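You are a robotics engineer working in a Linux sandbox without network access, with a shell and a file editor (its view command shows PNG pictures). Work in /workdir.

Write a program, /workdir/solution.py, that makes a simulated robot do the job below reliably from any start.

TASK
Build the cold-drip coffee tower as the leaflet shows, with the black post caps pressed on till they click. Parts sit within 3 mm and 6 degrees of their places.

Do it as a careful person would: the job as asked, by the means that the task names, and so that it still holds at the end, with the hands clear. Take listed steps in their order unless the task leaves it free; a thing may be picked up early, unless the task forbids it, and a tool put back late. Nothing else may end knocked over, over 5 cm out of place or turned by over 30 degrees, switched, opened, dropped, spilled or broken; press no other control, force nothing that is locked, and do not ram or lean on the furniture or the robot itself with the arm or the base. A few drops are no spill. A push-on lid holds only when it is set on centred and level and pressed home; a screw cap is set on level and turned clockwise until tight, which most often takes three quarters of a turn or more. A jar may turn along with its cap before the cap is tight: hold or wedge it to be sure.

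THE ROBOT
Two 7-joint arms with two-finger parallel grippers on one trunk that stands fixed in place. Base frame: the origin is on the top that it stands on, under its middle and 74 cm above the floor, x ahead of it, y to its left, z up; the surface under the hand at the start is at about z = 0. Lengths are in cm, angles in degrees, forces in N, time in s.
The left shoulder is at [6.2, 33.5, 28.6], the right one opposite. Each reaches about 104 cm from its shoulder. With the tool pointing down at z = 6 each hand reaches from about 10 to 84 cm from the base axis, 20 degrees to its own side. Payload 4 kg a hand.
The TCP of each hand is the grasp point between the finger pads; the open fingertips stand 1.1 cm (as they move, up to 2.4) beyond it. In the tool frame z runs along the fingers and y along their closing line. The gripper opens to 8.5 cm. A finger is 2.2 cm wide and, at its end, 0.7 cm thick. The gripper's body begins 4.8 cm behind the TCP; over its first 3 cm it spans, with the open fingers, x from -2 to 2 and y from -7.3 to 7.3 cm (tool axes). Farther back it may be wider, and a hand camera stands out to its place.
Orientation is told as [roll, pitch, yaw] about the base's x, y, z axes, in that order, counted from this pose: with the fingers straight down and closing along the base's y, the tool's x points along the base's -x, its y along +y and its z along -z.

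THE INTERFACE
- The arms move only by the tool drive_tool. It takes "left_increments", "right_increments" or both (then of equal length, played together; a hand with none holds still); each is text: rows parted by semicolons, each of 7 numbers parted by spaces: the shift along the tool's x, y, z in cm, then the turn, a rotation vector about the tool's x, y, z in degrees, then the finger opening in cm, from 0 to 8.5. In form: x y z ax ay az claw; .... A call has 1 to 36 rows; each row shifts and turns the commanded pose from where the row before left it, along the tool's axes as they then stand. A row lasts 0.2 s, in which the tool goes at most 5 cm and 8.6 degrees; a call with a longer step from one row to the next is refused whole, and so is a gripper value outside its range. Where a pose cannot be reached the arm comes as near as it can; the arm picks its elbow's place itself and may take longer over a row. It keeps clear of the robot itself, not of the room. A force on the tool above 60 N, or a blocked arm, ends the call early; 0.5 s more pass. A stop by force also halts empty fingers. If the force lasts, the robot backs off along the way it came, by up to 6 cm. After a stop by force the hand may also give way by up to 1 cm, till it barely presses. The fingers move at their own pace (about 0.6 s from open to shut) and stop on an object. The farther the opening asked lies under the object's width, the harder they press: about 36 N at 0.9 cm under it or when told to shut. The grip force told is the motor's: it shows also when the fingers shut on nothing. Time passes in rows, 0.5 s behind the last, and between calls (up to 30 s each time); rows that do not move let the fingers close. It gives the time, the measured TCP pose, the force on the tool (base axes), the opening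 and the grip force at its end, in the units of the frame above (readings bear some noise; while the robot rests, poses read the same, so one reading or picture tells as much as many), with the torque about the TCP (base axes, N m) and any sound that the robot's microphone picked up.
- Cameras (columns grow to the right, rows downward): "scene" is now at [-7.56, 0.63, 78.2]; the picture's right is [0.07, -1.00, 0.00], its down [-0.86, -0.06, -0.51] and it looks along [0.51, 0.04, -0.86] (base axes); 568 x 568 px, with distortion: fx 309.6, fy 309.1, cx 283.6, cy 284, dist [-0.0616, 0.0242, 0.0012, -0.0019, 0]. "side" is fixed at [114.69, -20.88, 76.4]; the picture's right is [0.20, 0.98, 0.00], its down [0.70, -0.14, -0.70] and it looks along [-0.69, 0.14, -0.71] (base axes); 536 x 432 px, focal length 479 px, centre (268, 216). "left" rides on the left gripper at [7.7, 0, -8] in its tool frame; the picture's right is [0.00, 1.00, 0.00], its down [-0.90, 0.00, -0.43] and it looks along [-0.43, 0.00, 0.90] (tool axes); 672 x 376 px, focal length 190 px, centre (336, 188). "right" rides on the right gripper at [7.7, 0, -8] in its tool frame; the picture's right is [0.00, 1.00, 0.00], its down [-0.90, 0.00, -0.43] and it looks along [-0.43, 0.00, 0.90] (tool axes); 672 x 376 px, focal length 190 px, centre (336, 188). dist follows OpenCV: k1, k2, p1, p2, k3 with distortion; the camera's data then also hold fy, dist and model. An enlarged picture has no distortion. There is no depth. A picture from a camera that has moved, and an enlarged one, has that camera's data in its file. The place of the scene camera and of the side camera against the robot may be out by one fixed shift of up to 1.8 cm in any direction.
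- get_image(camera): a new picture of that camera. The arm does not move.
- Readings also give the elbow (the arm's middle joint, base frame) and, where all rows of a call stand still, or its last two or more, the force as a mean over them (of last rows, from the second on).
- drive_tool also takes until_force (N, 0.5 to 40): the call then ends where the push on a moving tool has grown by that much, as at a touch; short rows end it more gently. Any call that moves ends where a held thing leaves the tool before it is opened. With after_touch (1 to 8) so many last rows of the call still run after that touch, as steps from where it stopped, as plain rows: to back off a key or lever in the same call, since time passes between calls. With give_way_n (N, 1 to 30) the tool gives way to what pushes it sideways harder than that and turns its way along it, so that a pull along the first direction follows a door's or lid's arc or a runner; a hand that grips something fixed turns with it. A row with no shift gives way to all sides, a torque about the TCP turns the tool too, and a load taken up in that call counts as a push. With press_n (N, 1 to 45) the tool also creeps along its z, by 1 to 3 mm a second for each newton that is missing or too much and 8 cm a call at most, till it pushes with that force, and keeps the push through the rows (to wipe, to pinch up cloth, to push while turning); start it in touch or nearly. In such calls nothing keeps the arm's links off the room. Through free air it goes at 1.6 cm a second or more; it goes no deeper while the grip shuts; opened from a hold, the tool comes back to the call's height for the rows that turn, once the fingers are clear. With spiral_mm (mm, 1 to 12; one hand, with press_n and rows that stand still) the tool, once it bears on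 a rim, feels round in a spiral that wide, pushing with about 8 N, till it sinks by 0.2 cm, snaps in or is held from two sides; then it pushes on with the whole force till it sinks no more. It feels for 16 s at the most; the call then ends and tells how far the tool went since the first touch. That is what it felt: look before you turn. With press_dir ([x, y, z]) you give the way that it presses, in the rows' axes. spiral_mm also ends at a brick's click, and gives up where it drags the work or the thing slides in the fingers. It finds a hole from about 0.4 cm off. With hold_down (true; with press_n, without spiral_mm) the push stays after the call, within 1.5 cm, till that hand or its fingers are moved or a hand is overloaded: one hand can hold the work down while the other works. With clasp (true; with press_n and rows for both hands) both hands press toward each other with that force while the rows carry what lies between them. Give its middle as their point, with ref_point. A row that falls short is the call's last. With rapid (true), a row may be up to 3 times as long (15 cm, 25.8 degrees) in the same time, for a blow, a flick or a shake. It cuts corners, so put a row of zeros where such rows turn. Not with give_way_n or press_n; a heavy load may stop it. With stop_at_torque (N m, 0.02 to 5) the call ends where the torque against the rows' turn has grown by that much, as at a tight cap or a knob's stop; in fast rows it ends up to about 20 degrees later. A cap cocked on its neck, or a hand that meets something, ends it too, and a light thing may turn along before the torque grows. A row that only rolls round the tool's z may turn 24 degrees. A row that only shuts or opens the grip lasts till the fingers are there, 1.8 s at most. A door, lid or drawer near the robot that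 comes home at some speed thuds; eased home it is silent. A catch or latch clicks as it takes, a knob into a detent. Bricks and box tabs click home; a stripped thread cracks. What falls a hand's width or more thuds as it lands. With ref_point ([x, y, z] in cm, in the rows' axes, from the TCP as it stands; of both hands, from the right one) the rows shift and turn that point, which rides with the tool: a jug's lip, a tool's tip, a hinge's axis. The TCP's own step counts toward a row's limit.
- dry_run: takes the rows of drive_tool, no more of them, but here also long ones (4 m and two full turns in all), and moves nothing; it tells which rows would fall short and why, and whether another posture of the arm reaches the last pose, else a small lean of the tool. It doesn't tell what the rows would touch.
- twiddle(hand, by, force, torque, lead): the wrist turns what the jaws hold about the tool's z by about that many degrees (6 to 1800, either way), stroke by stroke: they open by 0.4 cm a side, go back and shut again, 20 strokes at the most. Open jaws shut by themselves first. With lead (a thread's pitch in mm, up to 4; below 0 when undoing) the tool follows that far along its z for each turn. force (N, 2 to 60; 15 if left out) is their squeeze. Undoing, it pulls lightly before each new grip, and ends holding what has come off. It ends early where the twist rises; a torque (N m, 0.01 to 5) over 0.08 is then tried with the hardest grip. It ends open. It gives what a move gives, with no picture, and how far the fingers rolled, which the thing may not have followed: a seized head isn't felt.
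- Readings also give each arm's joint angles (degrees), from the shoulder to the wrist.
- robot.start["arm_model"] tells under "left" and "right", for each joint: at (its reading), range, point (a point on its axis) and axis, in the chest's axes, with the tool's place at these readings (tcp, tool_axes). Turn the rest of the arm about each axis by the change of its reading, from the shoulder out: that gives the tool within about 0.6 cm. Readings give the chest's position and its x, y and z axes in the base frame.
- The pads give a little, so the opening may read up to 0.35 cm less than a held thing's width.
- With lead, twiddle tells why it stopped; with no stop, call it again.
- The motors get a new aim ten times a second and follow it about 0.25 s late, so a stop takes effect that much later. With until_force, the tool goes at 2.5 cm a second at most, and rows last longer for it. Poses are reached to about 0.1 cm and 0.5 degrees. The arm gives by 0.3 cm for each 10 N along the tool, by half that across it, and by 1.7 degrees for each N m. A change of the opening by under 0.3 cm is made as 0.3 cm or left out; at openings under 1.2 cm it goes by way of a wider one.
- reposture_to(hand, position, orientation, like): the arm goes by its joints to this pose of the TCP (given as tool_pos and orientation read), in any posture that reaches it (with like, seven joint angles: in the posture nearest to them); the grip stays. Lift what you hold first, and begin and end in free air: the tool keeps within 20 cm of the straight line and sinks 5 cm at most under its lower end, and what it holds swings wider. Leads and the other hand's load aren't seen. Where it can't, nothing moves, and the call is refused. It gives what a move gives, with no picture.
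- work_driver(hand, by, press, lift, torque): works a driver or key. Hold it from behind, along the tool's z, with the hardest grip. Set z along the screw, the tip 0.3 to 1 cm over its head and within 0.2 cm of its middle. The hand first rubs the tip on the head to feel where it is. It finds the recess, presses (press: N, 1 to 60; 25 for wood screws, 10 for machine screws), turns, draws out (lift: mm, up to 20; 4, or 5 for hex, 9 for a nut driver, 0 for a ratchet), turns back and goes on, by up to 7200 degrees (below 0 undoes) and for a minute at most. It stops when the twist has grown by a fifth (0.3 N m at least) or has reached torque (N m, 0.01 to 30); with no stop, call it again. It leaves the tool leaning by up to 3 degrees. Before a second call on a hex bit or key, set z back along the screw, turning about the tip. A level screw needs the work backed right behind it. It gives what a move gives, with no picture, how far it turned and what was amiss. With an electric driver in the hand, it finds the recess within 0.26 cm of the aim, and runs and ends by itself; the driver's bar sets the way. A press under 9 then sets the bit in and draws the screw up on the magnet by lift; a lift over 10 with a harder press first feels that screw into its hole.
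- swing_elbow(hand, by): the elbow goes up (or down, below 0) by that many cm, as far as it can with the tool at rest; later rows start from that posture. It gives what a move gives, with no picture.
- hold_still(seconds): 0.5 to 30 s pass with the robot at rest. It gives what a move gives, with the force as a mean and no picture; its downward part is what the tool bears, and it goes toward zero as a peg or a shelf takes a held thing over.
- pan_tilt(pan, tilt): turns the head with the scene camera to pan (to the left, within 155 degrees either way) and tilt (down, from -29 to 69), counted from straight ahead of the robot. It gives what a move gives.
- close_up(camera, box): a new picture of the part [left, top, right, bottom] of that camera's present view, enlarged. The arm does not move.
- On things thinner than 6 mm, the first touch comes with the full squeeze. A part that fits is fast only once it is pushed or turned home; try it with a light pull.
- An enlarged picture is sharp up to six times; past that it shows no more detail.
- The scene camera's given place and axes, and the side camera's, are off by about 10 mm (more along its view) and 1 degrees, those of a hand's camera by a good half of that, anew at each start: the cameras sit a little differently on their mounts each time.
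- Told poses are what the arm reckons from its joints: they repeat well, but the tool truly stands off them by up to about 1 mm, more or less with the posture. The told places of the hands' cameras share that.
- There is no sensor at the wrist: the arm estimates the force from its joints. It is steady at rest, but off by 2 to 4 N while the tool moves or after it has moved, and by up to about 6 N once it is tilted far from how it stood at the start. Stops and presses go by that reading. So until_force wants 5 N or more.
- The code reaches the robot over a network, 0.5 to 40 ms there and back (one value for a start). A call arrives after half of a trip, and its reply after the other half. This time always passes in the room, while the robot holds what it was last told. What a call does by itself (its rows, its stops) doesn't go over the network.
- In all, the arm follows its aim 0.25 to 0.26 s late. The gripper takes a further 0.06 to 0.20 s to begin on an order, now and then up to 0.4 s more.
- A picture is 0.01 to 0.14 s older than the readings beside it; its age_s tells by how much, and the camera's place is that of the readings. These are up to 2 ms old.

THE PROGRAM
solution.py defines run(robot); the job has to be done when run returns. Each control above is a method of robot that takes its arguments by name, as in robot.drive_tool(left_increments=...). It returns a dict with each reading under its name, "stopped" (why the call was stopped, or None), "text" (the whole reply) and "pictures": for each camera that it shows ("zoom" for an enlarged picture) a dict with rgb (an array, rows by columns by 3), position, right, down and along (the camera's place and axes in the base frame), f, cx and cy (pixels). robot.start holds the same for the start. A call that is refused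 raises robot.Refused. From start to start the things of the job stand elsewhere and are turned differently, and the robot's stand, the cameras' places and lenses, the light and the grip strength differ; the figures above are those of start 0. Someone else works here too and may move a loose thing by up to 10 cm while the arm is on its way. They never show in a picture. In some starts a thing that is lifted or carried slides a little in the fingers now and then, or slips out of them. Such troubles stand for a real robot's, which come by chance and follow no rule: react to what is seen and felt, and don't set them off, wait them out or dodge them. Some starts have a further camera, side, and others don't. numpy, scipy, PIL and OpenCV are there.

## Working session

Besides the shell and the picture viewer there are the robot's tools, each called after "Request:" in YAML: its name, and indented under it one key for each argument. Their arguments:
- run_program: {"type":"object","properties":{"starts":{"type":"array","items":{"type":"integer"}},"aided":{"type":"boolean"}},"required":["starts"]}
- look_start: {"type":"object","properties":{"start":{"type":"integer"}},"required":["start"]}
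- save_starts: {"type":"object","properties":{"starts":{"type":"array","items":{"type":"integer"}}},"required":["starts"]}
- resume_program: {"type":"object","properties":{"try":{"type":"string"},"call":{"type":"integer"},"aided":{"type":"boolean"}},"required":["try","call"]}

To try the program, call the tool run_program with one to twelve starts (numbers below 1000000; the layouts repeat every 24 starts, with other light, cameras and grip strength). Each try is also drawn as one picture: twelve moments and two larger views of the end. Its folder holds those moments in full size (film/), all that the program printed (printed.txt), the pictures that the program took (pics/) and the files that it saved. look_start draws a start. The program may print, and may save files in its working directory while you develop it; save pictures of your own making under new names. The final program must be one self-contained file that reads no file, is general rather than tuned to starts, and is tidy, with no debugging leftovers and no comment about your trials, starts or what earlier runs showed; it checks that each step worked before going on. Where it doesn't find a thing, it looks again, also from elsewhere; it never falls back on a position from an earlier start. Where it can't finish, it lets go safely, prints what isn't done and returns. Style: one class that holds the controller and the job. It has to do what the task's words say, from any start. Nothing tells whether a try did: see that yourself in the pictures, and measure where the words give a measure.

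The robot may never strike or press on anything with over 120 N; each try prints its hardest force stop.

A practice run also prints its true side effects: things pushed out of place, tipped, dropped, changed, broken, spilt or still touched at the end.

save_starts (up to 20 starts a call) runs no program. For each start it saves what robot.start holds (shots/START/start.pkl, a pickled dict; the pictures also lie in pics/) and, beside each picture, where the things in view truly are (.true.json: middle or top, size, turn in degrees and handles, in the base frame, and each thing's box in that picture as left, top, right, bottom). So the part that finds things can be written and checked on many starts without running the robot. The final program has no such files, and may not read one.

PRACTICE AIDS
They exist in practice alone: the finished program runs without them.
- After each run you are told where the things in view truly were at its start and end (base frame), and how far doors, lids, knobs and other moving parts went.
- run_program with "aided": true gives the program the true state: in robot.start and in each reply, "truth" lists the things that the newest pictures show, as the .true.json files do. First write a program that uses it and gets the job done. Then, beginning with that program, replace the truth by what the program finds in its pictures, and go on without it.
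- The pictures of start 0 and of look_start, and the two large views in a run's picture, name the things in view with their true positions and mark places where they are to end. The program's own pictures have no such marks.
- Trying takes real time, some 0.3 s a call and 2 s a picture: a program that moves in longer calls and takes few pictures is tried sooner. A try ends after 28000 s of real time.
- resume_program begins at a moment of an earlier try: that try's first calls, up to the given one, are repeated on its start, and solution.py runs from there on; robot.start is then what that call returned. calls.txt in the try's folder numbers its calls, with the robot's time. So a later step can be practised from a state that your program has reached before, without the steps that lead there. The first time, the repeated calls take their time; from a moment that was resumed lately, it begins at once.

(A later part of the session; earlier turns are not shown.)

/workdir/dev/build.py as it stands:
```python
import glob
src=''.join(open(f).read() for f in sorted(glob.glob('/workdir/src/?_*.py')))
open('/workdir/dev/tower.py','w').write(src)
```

```bash
cd /workdir && cat src/a_head.py src/b_geom.py src/c_shapes.py
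```

```text
"""Build the cold-drip coffee tower that the leaflet shows.

Every part is found by matching its edges in the hand cameras' pictures, which
are first calibrated on the tower's base. A part is measured again in the
fingers, lowered onto its seat by touch, and checked there before the next one.
Lengths are in cm, angles in degrees, forces in N; a pose is a 4 x 4 matrix.
"""
from collections import Counter, namedtuple
from types import SimpleNamespace as Record

import cv2
import numpy as np
from numpy.lib.stride_tricks import sliding_window_view
from scipy.spatial import Delaunay, cKDTree
from scipy.spatial.transform import Rotation


# ------------------------------------------------------------------ geometry

X, Y, Z = np.eye(3)
FINGERS_DOWN = np.diag([-1.0, 1.0, -1.0])


def unit(v):
    v = np.asarray(v, float)
    return v / np.maximum(np.linalg.norm(v, axis=-1, keepdims=True), 1e-9)


def dot(a, b):
    return np.sum(a * b, -1)


def turn(vector):
    """Rotation matrix of a rotation vector in degrees."""
    return cv2.Rodrigues(np.radians(np.asarray(vector, float)))[0]


def turn_of(rotation):
    """Rotation vector in degrees of a rotation matrix."""
    return Rotation.from_matrix(rotation).as_rotvec(degrees=True)


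def angle_between(a, b):
    return np.degrees(np.arccos(np.clip(dot(unit(a), unit(b)), -1, 1)))


def turn_onto(a, b):
    """The shortest rotation that takes direction a to direction b."""
    axis = np.cross(a, b)
    return turn(unit(axis if np.any(axis) else np.cross(a, X + 2 * Y)) * angle_between(a, b))


def bearing(v):
    return np.degrees(np.arctan2(v[1], v[0]))


def heading(degrees):
    return turn(Z * degrees) @ X


def wrap(degrees):
    return (degrees + 180) % 360 - 180


def frame(position=(0, 0, 0), rotation=np.eye(3)):
    pose = np.eye(4)
    pose[:3, :3], pose[:3, 3] = rotation, position
    return pose


def shifted(pose, shift):
    return frame(pose[:3, 3] + shift, pose[:3, :3])


def place(pose, points):
    return np.asarray(points, float) @ pose[:3, :3].T + pose[:3, 3]


def inverse(pose):
    return frame(-pose[:3, :3].T @ pose[:3, 3], pose[:3, :3].T)


def standing(pose, yaw=0):
    """The pose set upright on the table, and turned by a further yaw."""
    return frame(pose[:3, 3] * (1, 1, 0), turn(Z * (bearing(pose[:3, 0]) + yaw)))


def tilt_of(pose):
    return round(angle_between(pose[:3, 2], Z))


def is_upright(pose):
    return pose[2, 2] > 0.98


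def among(thing, things):
    return any(thing is other for other in things)


def grid(*axes):
    return np.stack(np.meshgrid(*axes, indexing="ij"), -1).reshape(-1, len(axes))


def span(half, step):
    return np.arange(-np.floor(half / step), np.floor(half / step) + 1) * step


def arc(radius, height, centre=(0, 0), start=0, sweep=360, gap=0.35):
    """Points on a level circle, each with its tangent."""
    count = max(int(np.radians(sweep) * radius / gap), int(sweep / 24), 2)
    a = np.radians(start + sweep * (np.arange(count) + 0.5) / count)
    cos, sin = np.cos(a), np.sin(a)
    return np.c_[centre[0] + radius * cos, centre[1] + radius * sin, height + 0 * a, -sin, cos, 0 * a]


def line(start, end, gap=0.35):
    """Points on a straight edge, each with its tangent."""
    start, way = np.asarray(start, float), np.subtract(end, start)
    count = max(1, round(np.linalg.norm(way) / gap))
    points = start + ((np.arange(count) + 0.5) / count)[:, None] * way
    return np.c_[points, np.tile(unit(way), (count, 1))]


def repeated(edges, times):
    """Edges repeated evenly round the z axis."""
    edges = np.vstack(edges)
    return np.vstack([(edges.reshape(-1, 3) @ turn(Z * 360 * k / times).T).reshape(-1, 6)
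                      for k in range(times)])


# ------------------------------------------------------------ the kit's parts
#
# A shape holds a part's edges for matching, its skin for keeping clear of it,
# the tint of its core (a hue is told by its warmth and its yellowness) and its
# handles: the point between the pads, the width there, how far the fingertips
# may go past that point, and the room that the open fingers leave on each side.

SECTION_CELL = 0.02
POST_CIRCLE = 6.6
POST_PLACES = [POST_CIRCLE * heading(a) for a in (0, 120, 240)]
SHELF_NOTCH = 3.55
PAD_HALF_WIDTH = 1.1
TRAY_TOP, BASE_TOP = 1.2, 2.2
SEATED = 0.3
Tint = namedtuple("Tint", "hue spread brightest", defaults=[255])
WALNUT = Tint((0.34, -0.01), (0.25, 0.08))
MAPLE = Tint((0.27, 0.15), (0.25, 0.09))
BRASS = Tint((0.3, 0.27), (0.35, 0.13))
BLUE = Tint((-0.25, 0.02), (0.2, 0.1))
STEEL = Tint((0.03, 0.02), (0.2, 0.09))
BLACK = Tint((0.03, 0.02), (0.2, 0.09), 52)
CLEAR = Tint((0, 0.04), (0.4, 0.2))


def tipping(profile, section):
    """For each whole degree of tilt at which a turned part is let go, the tilt at which it comes to rest."""
    rows, columns = np.nonzero(section)
    weight_at, tilts = np.average(rows, weights=columns) * SECTION_CELL, np.radians(np.arange(181))[:, None]
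    lift = ((weight_at - profile[:, 1]) * np.cos(tilts) + profile[:, 0] * np.sin(tilts)).max(1)
    rests = np.array([max(tilt - 4, 0) + lift[max(tilt - 4, 0):tilt + 5].argmin() for tilt in range(181)])
    for _ in range(6):
        rests = rests[rests]
    return rests


def turned(name, tint, outer, inner=(), bands=(), glass=False, handles=(), gap=0.35):
    """A part of revolution from its (radius, height) profile, foot first.

    inner goes on from the top down into a hollow, and bands are circles where
    only the colour changes. A handle is given as (height, width, bite).
    """
    profile = np.array([(0, 0), *outer, *inner], float)
    profile = np.vstack([profile, (0, profile[-1, 1])])
    ways = unit(np.diff(profile, axis=0))
    normals = np.c_[ways[:, 1], -ways[:, 0]]
    rings, faces, creased = [], [], []
    corners = [(*profile[k + 1], normals[k], normals[k + 1]) for k in range(len(ways) - 1)]
    for radius, height, below, above in corners + [(*band, (1, 0), (1, 0)) for band in bands]:
        ring = arc(radius, height, gap=gap)
        outward = unit(ring[:, :3] * (1, 1, 0))
        rings.append(ring)
        faces.append(np.stack([n[0] * outward + n[1] * Z for n in (below, above)], 1))
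        creased += [(radius, height) in bands or angle_between(below, above) > 42] * len(ring)
    sides = [(line((*profile[k], 0), (*profile[k + 1], 0), gap), normals[k]) for k in range(1, len(outer))]
    flanks = [(*point[:2], *normal) for points, normal in sides if normal[0] > 0.3 for point in points]
    section = np.zeros((800, 200), np.uint8)
    cv2.fillPoly(section, [np.round(profile / SECTION_CELL).astype(np.int32)], 1)
    radius, height = profile.max(0)
    stations = [*outer, *(point[:2] for points, _ in sides for point in points[1::2])]
    skin = np.vstack([arc(r, h, gap=0.7)[:, :3] for r, h in stations])
    core = skin[np.hypot(*skin[:, :2].T) > 0.6 * radius]
    core = core.mean(0) + (core - core.mean(0))[::len(core) // 60 + 1] * (0.8, 0.8, 0.95)
    return Record(name=name, tint=tint, edges=np.vstack(rings), faces=np.vstack(faces),
                  creased=np.array(creased), flanks=np.array(flanks), glass=glass,
                  section=cv2.erode(section, np.ones((3, 3), np.uint8)), skin=skin, core=core,
                  radius=radius, height=height, middle=Z * height / 2, folds=0, rises=(0, 0.6),
                  tips_to=tipping(profile, section),
                  handles=[Record(point=Z * at, width=width, bite=bite, room=1.0) for at, width, bite in handles],
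                  templates={}, grips=[])


def board(name, tint, edges, face, core, folds=1, rises=(0,), handles=()):
    """A part that is known by the edges on its one face; face is points all over it."""
    skin = np.vstack([face, edges[::2, :3]])
    return Record(name=name, tint=tint, edges=edges, flanks=None, core=np.array(core),
                  skin=np.vstack([skin, edges[::2, :3] * (1, 1, 0)]),
                  radius=np.hypot(*skin[:, :2].T).max(), height=skin[:, 2].max(),
                  middle=Z * skin[:, 2].max() / 2, folds=folds, rises=rises, tips_to=np.zeros(181, int),
                  handles=handles, templates={}, grips=[])


def base_plate():
    rim = repeated([line((9, -7, 2.2), (9, 7, 2.2), 0.7), arc(2, 2.2, (7, 7), 0, 90, 0.7)], 4)
    holes = [arc(0.56, 2.2, centre, gap=0.12) for centre in POST_PLACES]
    return board("base", WALNUT, np.vstack([rim, arc(3.9, 2.6), arc(3.58, 2.6), *holes]),
                 face=grid(span(8, 1), span(8, 1), [2.2]), core=arc(5.2, 2.2, gap=3)[:, :3],
                 rises=(-1, 0, 1))


def shelf(name, tint, bore):
    """A three-lobed shelf, pinched between its bore and a notch."""
    lobe = [arc(1.35, 1, (POST_CIRCLE, 0), -90, 180), arc(0.57, 1, (POST_CIRCLE, 0))]
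    lobe += [line(SHELF_NOTCH * heading(60 * side) + Z, (POST_CIRCLE, 1.35 * side, 1)) for side in (1, -1)]
    face = repeated([line((2.8, 1.8 * t, 1), (6, 0.8 * t, 1), 0.7) for t in (-1, -0.5, 0, 0.5, 1)], 3)[:, :3]
    inner, outer = np.sqrt(bore ** 2 - PAD_HALF_WIDTH ** 2), SHELF_NOTCH + 0.2
    handle = Record(point=heading(60) * (inner + outer) / 2 + Z / 2, width=outer - inner, bite=0.3,
                    room=min(inner - 0.5, 0.9))
    return board(name, tint, np.vstack([repeated(lobe, 3), arc(bore, 1)]), face, face[::7], 3, (0, 0.8), [handle])


def leaflet():
    """The leaflet on its easel: a ruled sheet that leans back by 30 degrees."""
    def spot(across, up):
        return np.array([-up / 2, across, 0.4 + up * np.sqrt(0.75)])

    edges = [line(spot(-21, up), spot(21, up), 1) for up in (0, 0.9, 9.3, 18, 29.7)]
    edges += [line(spot(across, 0), spot(across, 29.7), 0.5) for across in (-21, 21)]
    sheet = np.array([spot(across, up) for across, up in grid(span(21, 1.5), np.linspace(0, 29.7, 21))])
    return board("leaflet", CLEAR, np.vstack(edges), np.vstack([sheet, sheet[::2] * (1, 1, 0.5)]),
                 core=[spot(across, 9.8) for across in span(18, 3)])


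def column(foot, radius, height):
    """Points all over an upright part of the robot itself."""
    return np.vstack([arc(radius, level, foot, gap=1.5)[:, :3] for level in np.arange(0, height, 1.5)])


LEAFLET = leaflet()
BASE = base_plate()
CARAFE = turned(
    "carafe", CLEAR,
    [(3.05, 0), (3.35, 0.35), (3.35, 2.85), (2.14, 5.97), (2.2, 5.97), (2.2, 7.3), (2.3, 7.82)],
    [(2.1, 7.82)], bands=[(2.2, 7.3), (3.12, 0.37)], glass=True,
    handles=[(6.9, 4.6, 0.9), (1.7, 6.7, 0.9)])
WALNUT_POST = turned(
    "walnut post", WALNUT,
    [(0.35, 0), (0.5, 0.17), (0.5, 1.3), (1, 1.3), (1, 2.5), (0.87, 2.8), (1, 3.1), (1, 8.9),
     (0.87, 9.2), (1, 9.5), (1, 10.7), (0.5, 10.7), (0.5, 12.73), (0.35, 12.9)],
    handles=[(height, 2, 0.9) for height in (8.2, 6.7, 5.2, 3.9, 9.9)])
COLLAR = turned("collar", BLUE, [(1.25, 0), (1.25, 1.3), (0.55, 1.3)])
WALNUT_SHELF = shelf("walnut shelf", WALNUT, 2.15)
CUP = turned(
    "brewing cup", CLEAR, [(1.82, 0), (2.05, 0.25), (2.05, 1.6), (2.71, 1.6), (2.71, 7.6)],
    [(2.41, 7.6), (2.41, 2.02), (1.7, 2.02), (1.7, 0.42)], bands=[(2.73, 6.8)], glass=True,
    handles=[(6.2, 5.5, 1.2), (3.6, 5.5, 1.2)])
FILTER = turned(
    "steel filter", STEEL,
    [(2.1, 0), (2.3, 0.15), (2.3, 0.45), (0.25, 0.45), (0.25, 6.05), (0.62, 6.05), (0.62, 7.1), (0.45, 7.25)],
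    handles=[(6.6, 1.25, 0.8), (3.2, 0.5, 0.8)])
BRASS_POST = turned(
    "brass post", BRASS, [(1, 0), (1, 10.1), (0.5, 10.1), (0.5, 11.73), (0.35, 11.9)],
    handles=[(height, 2, 0.9) for height in (7.6, 6.1, 4.6, 9.1, 3.1)])
MAPLE_SHELF = shelf("maple shelf", MAPLE, 1.42)
CAP = turned(
    "post cap", BLACK, [(0.9, 0), (0.9, 1.3), (0.82, 1.7), (0.6, 1.95), (0.2, 2.1)],
    handles=[(0.9, 1.8, 0.55)], gap=0.17)
DRIPPER = turned(
    "brass dripper", BRASS,
    [(0.2, 0), (0.42, 0.8), (1.15, 1.1), (1.35, 1.4), (1.35, 2.44), (2, 2.44), (2, 3.95)],
    [(1.25, 3.95), (1.25, 2.68)], handles=[(3.3, 4, 0.6), (1.7, 2.7, 0.6)])
FUNNEL = turned(
    "water funnel", BLUE, [(0.95, 0), (1.2, 0.2), (1.2, 1.2), (1.98, 1.2), (2.91, 2.45), (2.91, 8.7)],
    [(2.63, 8.7), (2.63, 2.55), (0.9, 1.45), (0.9, 0)], handles=[(7, 5.85, 1.2), (4.4, 5.85, 1.2)])
LID = turned(
    "funnel lid", WALNUT,
    [(2.35, 0), (2.56, 0.2), (2.56, 0.7), (3, 0.7), (3, 1.2), (2.7, 1.4), (0.7, 1.4), (0.87, 2.85), (0.7, 3.15)],
    bands=[(0.87, 2.85)], handles=[(2.5, 1.75, 0.8), (0.95, 6, 0.6)])


def leaflet_steps(base):
    """The leaflet's steps in their order.

    Each part's foot goes to a spot on the parts of earlier steps, and the last
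    depth cm of its way there are inside its seat. It may cover further parts.
    """
    def step(shape, on, spot, depth, over=()):
        steps.append(Record(shape=shape, on=on, spot=spot, depth=depth, covers=[*on, *over],
                            part=None, clicked=False))
        return steps[-1]

    steps, ground = [], Record(part=base)
    carafe = step(CARAFE, [ground], 2.3 * Z, 0.4)
    walnut = [step(WALNUT_POST, [ground], spot + Z, 1.3) for spot in POST_PLACES]
    lower = step(WALNUT_SHELF, walnut, 10.7 * Z, 2.2, over=[carafe])
    cup = step(CUP, [lower], -0.6 * Z, 1.6)
    sieve = step(FILTER, [cup], 2.02 * Z, 5.6)
    brass = [step(BRASS_POST, [lower], spot + Z, 1.2) for spot in POST_PLACES]
    upper = step(MAPLE_SHELF, brass, 10.1 * Z, 1.8, over=[sieve])
    for spot in POST_PLACES:
        step(CAP, [upper], spot + Z, 0.8)
    dripper = step(DRIPPER, [upper], -1.44 * Z, 2.44)
    funnel = step(FUNNEL, [dripper], 2.75 * Z, 1.2)
    step(LID, [funnel], 8 * Z, 0.7)
    return steps


def seat_of(step):
    """Where a step's part belongs, going by the parts that bear it."""
    spots = np.array([place(under.part.pose, step.spot) for under in step.on])
    if len(spots) == 1:
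        return frame(spots[0], step.on[0].part.pose[:3, :3] if step.shape is LID else np.eye(3))
    middle = spots.mean(0)
    way = sum(turn(Z * -120 * k) @ (spot - middle) for k, spot in enumerate(spots))
    return frame(middle, turn(Z * bearing(way)))


def finished_tower(base):
    """Every part in its ideal place, in the leaflet's order."""
    steps = leaflet_steps(base)
    for step in steps:
        step.part = Record(shape=step.shape, pose=seat_of(step))
    return [step.part for step in steps]


def is_done(step):
    return step.part is not None and (step.clicked or step.shape is not CAP)


def is_home(part, step):
    """Whether a part sits in the step's place."""
    miss = (part.pose - aligned(part.shape, seat_of(step), part.pose))[:3]
    return np.linalg.norm(miss[:, 3]) < SEATED and np.linalg.norm(miss[:, :3], 2) < np.radians(4)
```

```bash
cd /workdir && cat src/d_vision.py src/f_planning.py
```

```text
# -------------------------------------------------------------- edge matching

DIRECTIONS = 8
RAY_STEPS = np.r_[0.08, 0.14, 0.22, np.arange(0.35, 3, 0.2), np.arange(3, 12, 0.4)]


def tip_reach(opening):
    """How far the fingertips stand beyond the TCP at this opening."""
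    return np.sqrt(5.7 ** 2 - (opening / 2 - 0.5) ** 2) - 3.25


def hand_boxes(opening):
    """Boxes round one half of the hand (y > 0): fingertip, finger, knuckle, palm, wrist, camera."""
    half, tip = opening / 2, tip_reach(opening)
    return np.array([[(-PAD_HALF_WIDTH, half, tip - 0.6), (PAD_HALF_WIDTH, half + 0.9, tip)],
                     [(-PAD_HALF_WIDTH, half, tip - 4.2), (PAD_HALF_WIDTH, half + 1.5, tip - 0.6)],
                     [(-2, half, -7.8), (2, half + 3.1, tip - 4.2)],
                     [(-2, 0, -7.8), (2, 4.5, -4.8)],
                     [(-4.8, 0, -36), (4.8, 4.8, -7.8)],
                     [(2, 0, -13), (11, 7, -6)]])


def hidden(view, points):
    """Which points are behind the camera, the hand or what the hand holds."""
    to_tool = inverse(view.tool)
    eye = place(to_tool, view.eye)
    way = place(to_tool, points) - eye
    boxes = hand_boxes(view.opening)[:4] + [[-0.1], [0.1]]
    boxes = np.vstack([boxes, boxes * (1, -1, 1)])
    hits = (boxes[:, :, None] - eye) / np.where(np.abs(way) < 1e-6, 1e-6, way)
    enter, leave = hits.min(1).max(2), hits.max(1).min(2)
    covered = ((enter < leave) & (enter < 1) & (leave > 0)).any(0)
    if view.load is not None:
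        covered |= cKDTree(unit(view.load - eye)).query(unit(way))[0] < 0.03
    return covered | ((points - view.eye) @ view.axes[2] < 2)


def outline(shape, eye, through_glass=True):
    """Points and tangents of the edges that show from an eye in the part's own frame."""
    if shape.flanks is None:
        return shape.edges
    facing = np.einsum("nkd,nd->nk", shape.faces, eye - shape.edges[:, :3]) > 0
    edges = [shape.edges[shape.creased | (facing[:, 0] != facing[:, 1])]]
    radius, height, out, up = shape.flanks.T
    cos = (radius - up / out * (eye[2] - height)) / max(np.hypot(*eye[:2]), 1e-3)
    for side in (1, -1):
        a = np.arctan2(eye[1], eye[0]) + side * np.arccos(np.clip(cos, -1, 1))
        edges.append(np.c_[radius * np.cos(a), radius * np.sin(a), height,
                           -up * np.cos(a), -up * np.sin(a), out][np.abs(cos) < 0.97])
    edges = np.vstack(edges)
    return edges if shape.glass and through_glass else edges[~behind_solid(shape, edges[:, :3], eye)]


def behind_solid(shape, points, eye):
    """Which of its own points a turned part hides from the eye."""
    rays = points[:, None] + unit(eye - points)[:, None] * RAY_STEPS[:, None]
    rows = np.round(rays[..., 2] / SECTION_CELL).astype(int).clip(-1, 799)
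    columns = np.round(np.hypot(rays[..., 0], rays[..., 1]) / SECTION_CELL).astype(int)
    return shape.section[rows, columns.clip(1, 199)].any(1)


def visible_edges(shape, pose, view):
    """Points and tangents, in the base frame, of the edges a view should show."""
    edges = outline(shape, place(inverse(pose), view.eye))
    points, tangents = place(pose, edges[:, :3]), edges[:, 3:] @ pose[:3, :3].T
    shown = ~hidden(view, points) & inside(view, project(view, points))
    return points[shown], tangents[shown]


def share_shown(part, view):
    return (len(visible_edges(part.shape, part.pose, view)[0])
            / len(outline(part.shape, place(inverse(part.pose), view.eye))))


def project(view, points):
    local = (points - view.eye) @ view.axes.T
    return view.centre + view.f * local[..., :2] / local[..., 2:]


def inside(view, pixels):
    return np.all((pixels > 2) & (pixels < view.size - 3), -1)


def sample(image, pixels):
    pixels = pixels.astype(np.float32)
    return cv2.remap(image, pixels[..., 0], pixels[..., 1], cv2.INTER_LINEAR,
                     borderMode=cv2.BORDER_REPLICATE).astype(np.float32, copy=False)


def probe_edges(shape, pose, view, reach):
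    """The picture's edges along short scans across each expected edge."""
    points, tangents = visible_edges(shape, pose, view)
    if len(points) < 8:
        return None
    pixels = project(view, points)
    along = unit(project(view, points + 0.01 * tangents) - pixels)
    across = along[:, ::-1] * (1, -1)
    depth = (points - view.eye) @ view.axes[2]
    scale = view.f / np.median(depth)
    steps = span(np.clip(reach * scale, 3, 70) + 2, 1.0)
    scans = pixels[:, None] + steps[:, None] * across[:, None]
    before, on, after = (sample(view.image, scans + k * along[:, None]) for k in (-2, 0, 2))
    mean = (before + on + after) / 3
    slope = np.linalg.norm(mean[:, 2:] - mean[:, :-2], axis=2) / 2
    askew = np.linalg.norm(after - before, axis=2)[:, 2:-2] / 4
    left, mid, right = slope[:, :-2], slope[:, 1:-1], slope[:, 2:]
    contrast = np.maximum(mid - 1.5 * askew - view.grain, 0) * ((mid > left) & (mid >= right))
    offsets = steps[2:-2] + np.clip((left - right) / np.minimum(left - 2 * mid + right, -1e-6) / 2, -1, 1)
    lean = ((pixels - view.centre) * across).sum(1) / view.f
    gain = np.c_[across, -lean] @ view.axes * (view.f / depth)[:, None]
    return Record(points=points, gain=gain, offsets=offsets, scale=scale,
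                  strength=contrast / (contrast + view.grain + 0.5))


def support(shape, pose, views):
    """The share of a part's expected edges that the pictures show at this pose."""
    shares, counts = [], []
    for view in views:
        probe = probe_edges(shape, pose, view, 0.15)
        if probe:
            near = np.exp(-0.5 * (probe.offsets / max(1.0, 0.05 * probe.scale)) ** 2)
            shares.append((probe.strength * near).max(1).sum())
            counts.append(len(probe.points))
    return sum(shares) / (sum(counts) + 10)


def fit(shape, pose, views, doubt, reach, axes=np.eye(3), calibrate=False):
    """Refine a pose against the edges in the views.

    doubt holds the prior spread of the shifts and turns along the given axes,
    and reach is how far off an edge may lie at first. With calibrate, the
    mount of the views' camera is refined too, and the views are corrected.
    """
    doubt = np.r_[doubt[:3], np.radians(doubt[3:])]
    if calibrate:
        doubt = np.r_[doubt, [0.8] * 3, np.radians([1.0] * 3)]
    total = np.zeros(len(doubt))
    for reach in np.geomspace(reach, 0.1, 3 + int(np.log2(max(reach / 0.1, 1)) * 1.5)):
        pivot = place(pose, shape.middle)
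        probes = []
        for view in views:
            probe = probe_edges(shape, pose, view, reach)
            if probe:
                columns = [probe.gain @ axes, np.cross(probe.points - pivot, probe.gain) @ axes]
                if calibrate:
                    columns += [-probe.gain @ view.axes.T,
                                -np.cross(probe.points - view.eye, probe.gain) @ view.axes.T]
                probe.slopes = np.hstack(columns)
                probes.append(probe)
        step = np.zeros(len(doubt))
        for narrowing in (0.6, 0.5, 0.4, 0.3):
            matrix, pull = np.diag(doubt ** -2.0), -total / doubt ** 2
            for probe in probes:
                width = max(1.0, narrowing * reach * probe.scale)
                miss = probe.offsets - (probe.slopes @ step)[:, None]
                votes = probe.strength * np.exp(-0.5 * (miss / width) ** 2)
                weight = 0.3 / width ** 2 / (votes.sum(1) + 0.2)
                matrix += probe.slopes.T @ (probe.slopes * (weight * votes.sum(1))[:, None])
                pull += probe.slopes.T @ (weight * (votes * probe.offsets).sum(1))
            step = np.linalg.solve(matrix, pull)
        total += step
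        rotation = turn(np.degrees(axes @ step[3:6])) @ pose[:3, :3]
        pose = frame(pivot + axes @ step[:3] - rotation @ shape.middle, rotation)
        for view in views if calibrate else ():
            view.eye = view.eye + step[6:9] @ view.axes
            view.axes = turn(np.degrees(step[9:])).T @ view.axes
    return pose


def make_view(camera, f, centre, size, tool, opening, load=None):
    """A camera at a pose, on a hand that may hold a load (its skin in the tool's frame)."""
    return Record(eye=camera[:3, 3], axes=camera[:3, :3].T, f=f, centre=np.subtract(centre, 0.5),
                  size=np.array(size), tool=tool, opening=opening, load=load)


def with_picture(view, rgb, distance):
    """The view with its picture of things about that far away."""
    image = cv2.GaussianBlur(rgb.astype(np.float32), (0, 0), 0.9)
    slope = np.linalg.norm(image[::3, 2:] - image[::3, :-2], axis=2) / 2
    return Record(**vars(view), image=image, grain=np.percentile(slope, 35), distance=distance, directions=None)


def keepsake(view):
    """The view in a form that takes little memory."""
    return Record(**{**vars(view), "image": cv2.convertScaleAbs(view.image), "directions": None})


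# ------------------------------------------------------------------- planning

UPPER_ARM, FOREARM, HAND_LENGTH = 42.08, 31.43, 30.95
WRIST = 4
CARRY_HEIGHT = 10
COST_LIMIT = 40
DRAG_LENGTH = 4
LEAST_ROOM, TIGHT_ROOM, FAR = 0.08, 0.25, 4
PAD_LENGTH, PAD_GIVE = 3.8, 0.1
SPINS = np.array([frame(rotation=turn(Z * spin)) for spin in range(0, 360, 15)])
WANTED_ROOM = np.array([0.7, 1.0, 2.0, 2.0, 3.0, 3.0])


def posture(shoulder, tools):
    """The arm at poses of the tool, elbow up: its margin to the joints' limits and its wrist's roll."""
    x, y, fingers, position = np.moveaxis(tools[..., :3, :], -1, 0)
    wrist = position - HAND_LENGTH * fingers - shoulder
    stretch, side = np.linalg.norm(wrist, axis=-1), unit(np.cross(Z, wrist))
    along = ((UPPER_ARM ** 2 + stretch ** 2 - FOREARM ** 2) / (2 * stretch))[..., None]
    elbow = along * unit(wrist) + np.sqrt((UPPER_ARM ** 2 - along ** 2).clip(0)) * np.cross(unit(wrist), side)
    bend, hinge = angle_between(wrist - elbow, fingers), unit(np.cross(wrist - elbow, fingers))
    roll = np.degrees(np.arctan2(-dot(hinge, x), -dot(hinge, y)))
    from_other_arm = np.hypot(wrist[..., 0] - 4, wrist[..., 1] + 2 * shoulder[1])
    return np.min([115 - bend, bend - 12, 125 - angle_between(hinge, side), 168 - abs(roll), 4 * (72.5 - stretch),
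                   4 * (stretch - 26), 2 * (wrist[..., 0] + 12), 4 * (from_other_arm - 25)], 0), roll


def strain(shoulder, tools):
    """A cost that grows toward the arm's limits."""
    margin, roll = posture(shoulder, tools)
    return np.where(margin < 0, np.inf, ((20 - margin).clip(0) / 12) ** 2 + 0.3 * (roll / 120) ** 2)


def gaps_to_hand(points, opening):
    """How far each of the hand's boxes stays from points in the tool's frame, up to FAR."""
    boxes = hand_boxes(opening)
    points = np.c_[points[:, 0], np.abs(points[:, 1]), points[:, 2]]
    points = points[np.all((points > boxes.min((0, 1)) - FAR) & (points < boxes.max((0, 1)) + FAR), 1)]
    gaps = [np.maximum(low - points, points - high).clip(0) for low, high in boxes]
    gaps[WRIST][:, :2] = (np.hypot(*points[:, :2].T) - boxes[WRIST, 1, 0]).clip(0)[:, None] * (1, 0)
    return np.sqrt([np.einsum("nd,nd->n", gap, gap).min(initial=FAR ** 2) for gap in gaps])


def gaps_to_floor(tool, opening, floor):
    up = tool[2, :3] * (1, -np.sign(tool[2, 1]), 1)
    return tool[2, 3] + (hand_boxes(opening) * up).min(1).sum(1) - floor


def clearance(tool, opening, obstacles, floor, load=None):
    """How far the hand and its load stay from the obstacles and the floor."""
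    local = place(inverse(tool), obstacles)
    gaps = [*gaps_to_hand(local, opening), *gaps_to_floor(tool, opening, floor)]
    if load is not None:
        near = local[np.all((local > load.min(0) - FAR) & (local < load.max(0) + FAR), 1)]
        gaps += [cKDTree(load).query(near)[0].min(initial=FAR), place(tool, load)[:, 2].min() - floor]
    return min(gaps)


def crowding(tool, grip, obstacles, floor):
    """A cost that grows as the hand, open or shut, comes near things."""
    gaps = np.minimum(*(gaps_to_floor(tool, opening, floor) for opening in (grip.width, grip.opening)))
    if gaps.min() < LEAST_ROOM:
        return np.inf
    local = place(inverse(tool), obstacles)
    near = np.minimum(gaps_to_hand(local, grip.opening), gaps_to_hand(local, grip.width - PAD_GIVE))
    pinch = 10 * max(TIGHT_ROOM / near.min() - 1, 0) if near.all() else np.inf
    return pinch + 2 * ((1 - np.minimum(gaps, near) / WANTED_ROOM).clip(0) ** 2).sum()


def grips(shape):
    """Ways to hold a part, the best first, each with the tool's pose in the part's frame.

    At each handle the fingers may be pitched off the part's axis, bite less deep, stand aside, or open less wide.
    """
    pitches, flips, per_degree = (span(15, 5), (0, 180), 0.4) if shape.folds else (span(180, 15)[1:], (0,), 0.08)
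    for rank, handle in enumerate([] if shape.grips else shape.handles):
        across = turn(Z * (bearing(handle.point) - 90)) @ FINGERS_DOWN
        bites = np.arange(handle.bite, 0.1, -0.25)[:3]
        for pitch, flip, bite, aside, room in grid(pitches, flips, bites, (0, 0.6, -0.6), (handle.room, 0.35)):
            rotation, opening = across @ turn(Y * pitch) @ turn(Z * flip), min(handle.width + 2 * room, 8.5)
            tool = frame(handle.point + rotation @ (aside, 0, bite - tip_reach(handle.width)), rotation)
            skin = place(inverse(tool), shape.skin)
            fits = shape.folds or all(gaps_to_hand(skin, width).all() for width in (handle.width + 0.3, opening))
            if fits and (not aside or abs(pitch) > 15 and len(shape.handles) < 3):
                cost = (min(2 * rank, 1 + rank) + per_degree * abs(pitch) + 2 * abs(aside)
                        + 5 * (1 - bite / handle.bite) + 3 * (room < handle.room))
                shape.grips.append(Record(tool=tool, cost=cost, width=handle.width, opening=opening, bite=bite))
    return sorted(shape.grips, key=lambda grip: grip.cost)


def fills_grip(shape, held, width):
    """Whether a part at this pose in the tool's frame would keep the pads that far apart."""
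    x, y, z = place(held, shape.skin).T
    between = y[(np.abs(x) < PAD_HALF_WIDTH) & (z < tip_reach(width)) & (z > tip_reach(width) - PAD_LENGTH)]
    return between.size > 0 and (shape.folds > 0 or abs(np.ptp(between) - width) < 0.6)


def spins(shape, pose):
    """The poses that look alike for a part; the first has its x axis along its slope."""
    if shape.folds:
        return pose @ SPINS[::len(SPINS) // shape.folds]
    return pose @ frame(rotation=turn(Z * bearing(pose[2, :2]))) @ SPINS


def wariness(tool, failures):
    """A cost for coming back to poses at which the hand has failed."""
    gaps = [inverse(failure) @ tool for failure in failures]
    return sum(6 * np.exp(-gap[:3, 3] @ gap[:3, 3] / 9 - 3 * (3 - np.trace(gap[:3, :3]))) for gap in gaps)


def best_hold(hand, shape, pose, grip, obstacles, budget=COST_LIMIT):
    """The cheapest pose of the tool that has this grip on a part at a pose: its cost and the pose, or None."""
    floor = min(place(pose, shape.skin)[:, 2].min(), TRAY_TOP)
    tools, best = spins(shape, pose) @ grip.tool, None
    costs = (angle_between(tools[:, :3, 2], -Z) / 35) ** 2
    costs += strain(hand.shoulder, tools) + strain(hand.shoulder, frame(5 * Z) @ tools)
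    for k in np.argsort(costs):
        if costs[k] < budget:
            cost = costs[k] + crowding(tools[k], grip, obstacles, floor) + wariness(tools[k], hand.failures)
            if cost < budget:
                budget, best = cost, tools[k]
    return budget, best


def takes(hand, part, obstacles):
    """The ways in which a hand can take a part where it is, in the order of their grips."""
    for grip in grips(part.shape):
        cost, tool = best_hold(hand, part.shape, part.pose, grip, obstacles)
        if tool is not None:
            yield Record(hand=hand, part=part, grip=grip, take=tool, cost=grip.cost + cost)


def plan_transfer(ways, target, obstacles, budget=COST_LIMIT):
    """The best of the ways to take a part that also lets it be left at a pose, or None."""
    plan = None
    for way in ways:
        if way.grip.cost >= budget:
            break
        if way.cost < budget:
            cost, put = best_hold(way.hand, way.part.shape, target, way.grip, obstacles, budget - way.cost)
            if put is not None:
                budget = way.cost + cost
                plan = Record(**{**vars(way), "cost": budget}, target=target)
    return plan


def plan_drag(hand, part, obstacles, spots, radii):
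    """Where the shut fingertips can bear on a part's top, and a way from there toward the open; or None."""
    skin, middle = place(part.pose, part.shape.skin), place(part.pose, part.shape.middle)
    top = skin[np.argmax(skin[:, 2] - 0.05 * np.linalg.norm(skin - middle, axis=1))]
    others, nearest = cKDTree(obstacles), cKDTree(spots)
    tools = np.array([frame(top, turn(heading(toward) * lean) @ turn(Z * spin) @ FINGERS_DOWN)
                      for lean, toward, spin in grid((0, 25, 50, 70), range(0, 360, 45), range(0, 360, 30))
                      if lean or not toward]) @ frame(-tip_reach(0) * Z)
    costs = strain(hand.shoulder, tools) + (angle_between(tools[:, :3, 2], -Z) / 35) ** 2
    costs += [wariness(tool, hand.failures) for tool in tools]
    best = Record(hand=hand, cost=COST_LIMIT, tool=None)
    for way in DRAG_LENGTH * unit(arc(1, 0, gap=0.5)[:, :3]):
        rooms = [others.query(skin + share * way)[0].min() for share in (0, 0.3, 0.6, 1)]
        hemmed = 3 * (4 - min(rooms[-1], 4)) + 2 * (3 - min(radii[nearest.query(middle + way)[1]], 3))
        for k in np.argsort(costs) if min(rooms) > rooms[0] - 0.1 else ():
            tool = shifted(tools[k], 0.4 * unit(way))
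            if costs[k] + hemmed >= best.cost:
                break
            path = [tool @ frame(-3 * Z), *(shifted(tool, share * way) for share in (0, 0.5, 1))]
            if all(clearance(pose, 0, obstacles, 0) > 0.15 for pose in path):
                best.cost, best.tool, best.way = costs[k] + hemmed, tool, way
    return None if best.tool is None else best


def backed_off(tool, part, grip):
    """The tool drawn back along its fingers till they are clear of the part between them."""
    skin = place(inverse(tool) @ part.pose, part.shape.skin)
    nearest = skin[np.abs(skin[:, 0]) < 4, 2].min(initial=0)
    return tool @ frame(Z * (nearest - tip_reach(grip.width) - 1.5))


def aligned(shape, pose, like):
    """The pose of a part that looks like the given one and is turned most like another."""
    twist = bearing((inverse(pose) @ like)[:3, 0])
    return pose @ frame(rotation=turn(Z * (120 * round(twist / 120) if shape.folds else twist)))


def sweep(shoulder, start, goal, long_way):
    """Tool poses on an arc round the shoulder, turning the short or the long way round."""
    ends = []
    for tool in (start, goal):
        tilt, out = turn_onto(-Z, tool[:3, 2]), tool[:3, 3] - shoulder
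        ends.append(np.r_[bearing(out), np.hypot(*out[:2]), out[2], turn_of(tilt),
                          bearing(-tilt.T @ tool[:3, 0])])
    way = ends[1] - ends[0]
    way[6] = wrap(way[6]) - long_way * np.copysign(360, wrap(way[6]))
    count = 2 * int(max(np.linalg.norm(goal[:3, 3] - start[:3, 3]) / 3.3, np.abs(way[3:]).max() / 14)) + 2
    return [frame(shoulder + heading(at[0]) * at[1] + at[2] * Z, turn(at[3:6]) @ turn(Z * at[6]) @ FINGERS_DOWN)
            for at in ends[0] + np.linspace(0, 1, count + 1)[:, None] * way]


def plan_route(shoulder, start, goal, opening, obstacles, load):
    """Tool poses that lead up, across and down to the goal, or None."""
    def room(tool):
        return clearance(tool, opening, obstacles, floor, load)

    def lifted(tool, level):
        for rise in np.arange(max(level - tool[2, 3], 0), 0, -1.0):
            if posture(shoulder, shifted(tool, rise * Z))[0] > 2:
                return shifted(tool, rise * Z)
        return tool

    floor = CARRY_HEIGHT - 3 if np.linalg.norm((goal - start)[:2, 3]) > 20 else TRAY_TOP
    ends = [(end, room(end)) for end in (start, goal)]
    best, best_room, climbing_room = None, 0.5, FAR
    for level in (0, *np.arange(min(start[2, 3], goal[2, 3]) + 3, 56, 3)):
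        for end, own_room in ends:
            rooms = [room(shifted(end, rise * Z)) for rise in np.subtract(level - end[2, 3], (0, 1.5)) if rise > 0]
            climbing_room = min([climbing_room, *(gap for gap in rooms if gap < own_room - 0.3)])
        for long_way in (0, 1):
            poses = [lifted(tool, level) for tool in sweep(shoulder, start, goal, long_way)]
            margins, rolls = posture(shoulder, np.array(poses))
            if margins[2:].min() >= 0 and np.abs(np.diff(rolls)).max() < 40:
                least = min(climbing_room, *map(room, poses))
                if least > best_room + 0.2:
                    best, best_room = poses[::2] + [goal], least
                break
        if best_room > min(2.5, climbing_room - 0.2):
            break
    return best
```

```bash
cd /workdir && grep -n "" runs/028_start104/log.txt | sed -n '/post cap/,$p' | tail -n 130 | cut -c1-220 | head -80; ls runs/028_start104/dbg | tail -40; cat dev/debug.py
```

```text
232:   pressing [47.72 12.08 28.16] [-0.4, 2.1, 25.6]
233:   25 N: -0.28 True [1.5, 1.6, 12.8]
234:   relocate 0.81 tint 0.88 [-0.    0.01 -0.1 ]
235:   check post cap [0.06 0.01 0.05] tilt 1.1
236:   TRUE brass post | left [3.1 5.9] 18.7 0 own [3.05 5.89]
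237:@call 462 troubled False real 1281
238:post cap, right hand, t 602.5 [-0.7, 11.5, 20.4, 80.7, -4.2, 88.8, 5.1]
239:   relocate 0.73 tint 0.95 [-0.01  0.07  0.02]
240:   post cap [ 45.19 -19.16   2.3 ] tilt 1.1 cost 1.7 grip 0.0 pitch 0 lean 1
241:      settle [-0.02  0.06 -0.03] [ 0.3 -0.1 -0.2]
242:      settle [ 0.08 -0.06 -0.02] [ 0.3 -0.1 -0.1]
243:      settle [-0.01 -0.01  0.06] [-0.4 -0.   0.4]
244:   confirm 0.72 [-0.02  0.01 -0.  ]
245:   confirm 0.72 [-0.02 -0.01  0.  ]
246:   grip 1.8 42.9 [1.3, -0.2, 0.7] [-0.   -0.07 -0.03]
247:   held 0.36 w 1.8 foot [-0.   -0.07 -0.01] turn [ 0. -0. -0.]
248:   bearer maple shelf [44.26  6.27 23.26] tilt 0.5 0.63 moved [-0.11 -0.1  -0.02]
249:   held 0.62 w 1.8 foot [-0.01 -0.05  0.01] turn [ 0. -0. -0.]
250:   held 0.65 w 1.8 foot [-0.02 -0.03 -0.  ] turn [ 0.  -0.1 -0. ]
251:      settle [-0.07  0.1  -0.01] [ 0.1  0.  -0.1]
252:      settle [ 0.04 -0.01  0.03] [0.  0.1 0.4]
253:   touch at [-0.04  0.01  0.11] [-0.8, -0.3, 2.4] lean 0
254:   SOUND heard: snap ['heard']
255:   pressing [37.77  5.92 26.58] [-2.2, -1.3, 14.7]
256:   relocate 0.80 tint 0.92 [ 0.02 -0.04  0.01]
257:   check post cap [0.   0.01 0.  ] tilt 0.2
258:   TRUE post cap | right [-6.6 -0.3] 24.8 0 own [-6.57 -0.34]
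259:@call 497 troubled False real 1358
260:post cap, right hand, t 644.1 [46.0, 13.1, -7.8, 87.3, 1.9, 79.8, -8.7]
261:   relocate 0.76 tint 0.97 [-0.02  0.04  0.03]
262:   post cap [ 45.27 -14.2    2.3 ] tilt 0.9 cost 1.6 grip 0.0 pitch 0 lean 1
263:      settle [ 0.04 -0.02 -0.09] [-0.3  0.2  0.2]
264:      settle [ 0.03 -0.02  0.05] [ 0.1 -0.2  0.1]
265:   confirm 0.73 [-0.01  0.03 -0.01]
266:   confirm 0.71 [ 0.    0.03 -0.02]
267:   grip 1.76 43.0 [-1.2, -1.6, 0.2] [-0.04 -0.02 -0.04]
268:   held 0.63 w 1.76 foot [ 0.   -0.06  0.02] turn [ 0. -0. -0.]
269:   bearer maple shelf [44.28  6.26 23.24] tilt 0.5 0.63 moved [ 0.01 -0.01 -0.02]
270:   held 0.03 w 1.52 foot [-0.    0.   -0.02] turn [-0.  0.  0.]
271:   held 0.02 w 1.52 foot [ 0. -0.  0.] turn [ 0.  0. -0.]
272:      settle [0.06 0.   0.05] [ 0.1 -0.2  0. ]
273:   touch at [0.05 0.03 0.36] [-0.4, -0.7, 3.4] lean 0
274:   pressing [47.97  0.76 26.89] [-0.9, -0.1, 14.5]
275:   held 0.15 w 1.52 foot [-0.04 -0.   -0.11] turn [ 0. -0.  0.]
276:   pressing [48.    0.75 26.89] [-0.9, -1.4, 15.2]
277:   pressed to {} [0.03 0.04 0.49] [-1.3, -0.8, 8.1]
278:   held 0.22 w 1.52 foot [-0.02 -0.   -0.05] turn [ 0. -0.  0.]
279:   SPIRAL ['the right tool went since the first touch: [0.01, -0.1, 0.0]']
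280:   pressing [47.96  0.63 26.87] [-0.1, 1.9, 7.4]
281:   pressed to {'spiral_mm': 4} [ 0.02 -0.15  0.54] [-0.4, 0.9, 4.5]
282:   held 0.23 w 1.52 foot [-0.    0.    0.01] turn [-0. -0.  0.]
283:   bearer maple shelf [44.32  6.3  23.27] tilt 0.3 0.67 moved [0.05 0.04 0.02]
284:   held 0.09 w 1.48 foot [-0.02 -0.   -0.05] turn [ 0. -0.  0.]
285:   held 0.16 w 1.48 foot [ 0.01 -0.    0.02] turn [ 0. -0. -0.]
286:      settle [-0.04 -0.06  0.03] [ 0.   0.1 -0.3]
287:      settle [ 0.06  0.07 -0.07] [0.  0.1 0.2]
288:      settle [-0.06 -0.04  0.02] [-0.1 -0.2 -0.1]
289:   touch at [0.06 0.02 0.5 ] [-0.7, 0.6, 7.9] lean 0
290:   pressing [48.1   0.77 26.86] [-1.7, 0.3, 14.9]
291:   held 0.20 w 1.48 foot [-0.01  0.01 -0.01] turn [-0. -0.  0.]
292:   pressing [48.19  0.79 26.85] [-1.5, -2.8, 25.0]
293:   pressed to {} [ 0.1  -0.02  0.5 ] [0.1, 0.2, 14.7]
294:   held 0.21 w 1.48 foot [-0.   -0.01 -0.05] turn [ 0.  0. -0.]
295:   SPIRAL ['the right tool went since the first touch: [0.08, -0.02, 0.0]']
296:   pressing [48.14  0.74 26.85] [-2.1, 0.8, 5.7]
297:   pressed to {'spiral_mm': 4} [ 0.09 -0.02  0.54] [-1.3, 0.2, 3.2]
298:   held 0.18 w 1.48 foot [-0.01 -0.   -0.04] turn [-0.  0. -0.]
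299:SETBACK the post cap does not go into its seat 736.5
300:@call 553 troubled True real 1704
301:base [44.29  6.36 -0.08] 0.27 old 0.24
302:@call 613 troubled False real 1770
303:   bearer maple shelf [44.35  6.29 23.27] tilt 0.5 0.56 moved [ 0.03 -0.01  0.01]
304:   held 0.11 w 1.48 foot [-0.02 -0.   -0.09] turn [ 0.  0. -0.]
305:   held 0.13 w 1.48 foot [-0.02  0.   -0.07] turn [ 0. -0. -0.]
306:      settle [ 0.04  0.05 -0.05] [-0.2  0.   0. ]
307:      settle [0.04 0.01 0.1 ] [ 0.3 -0.3  0. ]
308:   touch at [-0.01 -0.01  0.73] [-0.9, -0.3, -0.2] lean 0
309:   pressing [48.1   0.66 26.84] [-1.4, -0.1, 14.1]
310:   held 0.15 w 1.48 foot [-0.   -0.01 -0.02] turn [ 0.  0. -0.]
311:   pressing [48.11  0.74 26.84] [-2.2, 0.0, 14.9]
139_held_postcap.jpg
140_seat_mapleshelf.jpg
141_seat_mapleshelf.jpg
142_held_postcap.jpg
143_held_postcap.jpg
144_check_postcap.jpg
145_check_postcap.jpg
146_near_postcap.jpg
147_near_postcap.jpg
148_confirm_postcap.jpg
149_confirm_postcap.jpg
150_held_postcap.jpg
151_seat_mapleshelf.jpg
152_seat_mapleshelf.jpg
153_held_postcap.jpg
154_held_postcap.jpg
155_held_postcap.jpg
156_held_postcap.jpg
157_held_postcap.jpg
158_seat_mapleshelf.jpg
159_seat_mapleshelf.jpg
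160_held_postcap.jpg
161_held_postcap.jpg
162_held_postcap.jpg
163_held_postcap.jpg
164_held_postcap.jpg
165_seat_mapleshelf.jpg
166_seat_mapleshelf.jpg
167_held_postcap.jpg
168_held_postcap.jpg
169_held_postcap.jpg
170_held_postcap.jpg
171_held_postcap.jpg
172_seat_mapleshelf.jpg
173_seat_mapleshelf.jpg
174_held_postcap.jpg
175_held_postcap.jpg
176_held_postcap.jpg
177_held_postcap.jpg
178_held_postcap.jpg
import build, pickle, traceback, time, os, json
import tower
from tower import *
from vt import draw
np.set_printoptions(suppress=True,linewidth=170)
def describe(part):
    return f"{part.shape.name} {place(part.pose, part.shape.middle).round(2)} tilt {angle_between(part.pose[:3, 2], Z):.1f}"
tower.describe=describe
SHAPES={v.name:v for v in vars(tower).values() if isinstance(v,Record) and hasattr(v,'skin')}
class P(pickle.Pickler):
    def persistent_id(self,o): return o.name if isinstance(o,Record) and hasattr(o,'skin') else None
class U(pickle.Unpickler):
    def persistent_load(self,k): return SHAPES[k]
class Counting:
    def __init__(s,r): s.r=r; s.calls=0; s.start=r.start; s.Refused=r.Refused; s.truth=[]; s.base=None; s.note(r.start)
    def note(s,r):
        if r.get('truth'):
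            t=r['truth']; s.truth=t['things'] if isinstance(t,dict) else t
            s.base=next((x for x in s.truth if 'tower base' in x['name']),s.base)
    def __getattr__(s,k):
        f=getattr(s.r,k)
        def g(**kw):
            s.calls+=1; r=f(**kw); s.note(r); return r
        return g
class Debug(TowerBuilder):
    n=0
    def log(self,*w):
        with open('log.txt','a') as f: print(*w,file=f)
    def log_stock(self,c):
        self.cands=c; T=[]
        if hasattr(self.robot,'r'):
            T=self.robot.get_image(camera='scene').get('truth') or []
            T=T['things'] if isinstance(T,dict) else T
            pickle.dump(T,open(f'truth{self.robot.calls}.pkl','wb'))
        self.log('stock',len(self.loose),'of',sum(not s.part for s in self.steps),'spots',[int((self.spots[1]>r).sum()/16) for r in (3,5,7)])
        for p in self.loose:
            m=place(p.pose,p.shape.middle); ts=[t for t in T if t['name'].endswith(p.shape.name)]
            t=min(ts,key=lambda t:np.linalg.norm(t['centre']-m),default=None)
            bad=t is not None and np.linalg.norm(t['centre']-m)>(2.2 if p.shape.folds else .6) and p.shape is not CAP
            fresh=self.first_stock and not any(q.shape is p.shape and np.abs(q.pose-p.pose)[:3,2:].max()<.4 for q in self.first_stock)
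            if bad or fresh or p.merit<SURE or not is_upright(p.pose):
                rival=max([q.merit for q in c if q.shape is p.shape and not any(same_thing(q,o) for o in self.loose+self.built())],default=0)
                self.log('   S','BAD' if bad else '',describe(p),f'score {p.score:.2f} merit {p.merit:.2f} rival {rival:.2f}',*([[(t['centre'],t['tilt']) for t in ts]] if bad else []))
        for name in Counter(s.shape.name for s in self.steps if not s.part)-Counter(p.shape.name for p in self.loose):
            self.log('   S MISSING',name,[(t['centre'],t['tilt']) for t in T if t['name'].endswith(name)])
    # practice drops
    def pick(self,plan,lift):
        self.arm=None
        cfg=json.load(open('/workdir/dev/drops.json')) if os.path.exists('/workdir/dev/drops.json') else {}
        name=plan.part.shape.name
        if self.dropped[name]<cfg.get('most',1) and self.rng.random()<cfg.get(name,0): self.arm=[plan.hand,int(self.rng.integers(3,cfg.get('rows',32)))]
        super().pick(plan,lift)
    def drive(self,hand,rows,**o):
        a=getattr(self,'arm',None)
        if a and hand is a[0] and hand.load is not None and not o and hand.opening==0:
            if a[1]>=len(rows): a[1]-=len(rows)
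            else:
                self.arm=None; k=min(a[1],31); rows=list(rows[:k+4])+[np.zeros(6)]*4; w=min(self.width(hand)+1.2,8.5)
                text='; '.join(' '.join(f'{v:.4f}' for v in (*r,0 if i<k else w)) for i,r in enumerate(rows[:36]))
                self.robot.drive_tool(**{hand.name+'_increments':text})
                self.reading=self.robot.drive_tool(**{hand.name+'_increments':'; '.join(['0 0 0 0 0 0 0']*3)})
                self.reading['stopped']='practice drop'; self.dropped[hand.load.shape.name]+=1
                self.log('DROP',hand.load.shape.name,self.tool(hand)[:3,3].round(0),'width',self.width(hand))
                return False
        return super().drive(hand,rows,**o)
    def log_reply(self,options):
        r=self.reading
        if 'spiral_mm' in options: self.log('   SPIRAL',[l[:260] for l in r['text'].split('\n') if 'spiral' in l or 'felt' in l or 'touch' in l])
        if os.path.exists('/workdir/dev/watch.txt'):
            name,stop=open('/workdir/dev/watch.txt').read().strip().split(',')
            q=self.robot.r.get_image(camera='scene')
            self.log('WATCH',self.robot.calls,r['right_tool_pos'],r['right_orientation'],[(t['centre'],t['tilt']) for t in q['truth'] if t['name']==name and t['tilt']>0])
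            if self.robot.calls>int(stop): raise KeyError('stop')
        if r['stopped'] and 'as much as was asked' not in r['stopped']: self.log('stopped:',r['stopped'])
        for l in r['text'].split('\n'):
            if any(w in l for w in ('sound','click','thud','heard')): self.log('   SOUND',l[:200],[k for k in r if 'sound' in k or 'hear' in k])
    def log_held(self,hand,best,score,view):
        if best is None: self.log('   held NOT SEEN'); best=self.tool(hand)@hand.held
        new=inverse(self.tool(hand))@best
        self.log(f"   held {score:.2f} w {self.width(hand)} foot",(new-hand.held)[:3,3].round(2),"turn",turn_of((new@inverse(hand.held))[:3,:3]).round(1))
        self.keep("held",[view],[Record(shape=hand.load.shape,pose=best)])
    def log_truth(self,hand,part):
        m=place(part.pose,part.shape.middle); r=self.robot
        if r.truth and r.base:
            t=min(r.truth,key=lambda x:np.linalg.norm(np.array(x['centre'])-m))
            self.log('   TRUE',t['name'],'|',hand.name,(np.array(t['centre'])-r.base['centre'])[:2].round(2),t['centre'][2],t['tilt'],'own',(m-hand.centre)[:2].round(2))
    def take_stock(self,*a):
        import fcntl
        with open(f'/tmp/stock{os.getpid()%2}.lock','w') as f:
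            fcntl.flock(f,fcntl.LOCK_EX); super().take_stock(*a)
    def keep(self,tag,views,parts):
        os.makedirs('dbg',exist_ok=True)
        for v in views:
            self.n+=1; cv2.imwrite(f'dbg/{self.n:03d}_{tag}_{parts[0].shape.name.replace(" ","")}.jpg',draw(v,[(p.shape,p.pose) for p in parts])[...,::-1])
    def checkpoint(self,troubled):
        os.makedirs('state',exist_ok=True)
        self.log(f'@call {self.robot.calls} troubled {troubled} real {time.time()-self.t0:.0f}')
        with open(f'state/{self.robot.calls}.pkl','wb') as f: P(f).dump({k:v for k,v in vars(self).items() if k not in('robot','cands','tours','first_tours')})
        if self.first_tours and not os.path.exists('state/first.pk'): pickle.dump(self.first_tours,open('state/first.pk','wb'))
def run(robot):
    t=time.time(); robot=Counting(robot)
    if robot.start['t']>0:
        path=open('/workdir/dev/resume.txt').read().strip()
        b=Debug.__new__(Debug); vars(b).update(U(open(path,'rb')).load()); b.robot=robot; F=pickle.load(open(os.path.dirname(path)+'/first.pk','rb')); b.first_tours=F if isinstance(F[0],list) else [F[:4],F[4:]]; robot.calls=int(os.path.basename(path)[:-4])
    else: b=Debug(robot); b.dropped=Counter(); b.rng=np.random.default_rng(int(robot.start['pictures']['scene']['rgb'].sum()))
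    b.t0=t
    try: b.build()
    except Exception: print(traceback.format_exc()[-900:])
    print('built',sum(bool(s.part) for s in b.steps),'real %.0f s'%(time.time()-t))
```

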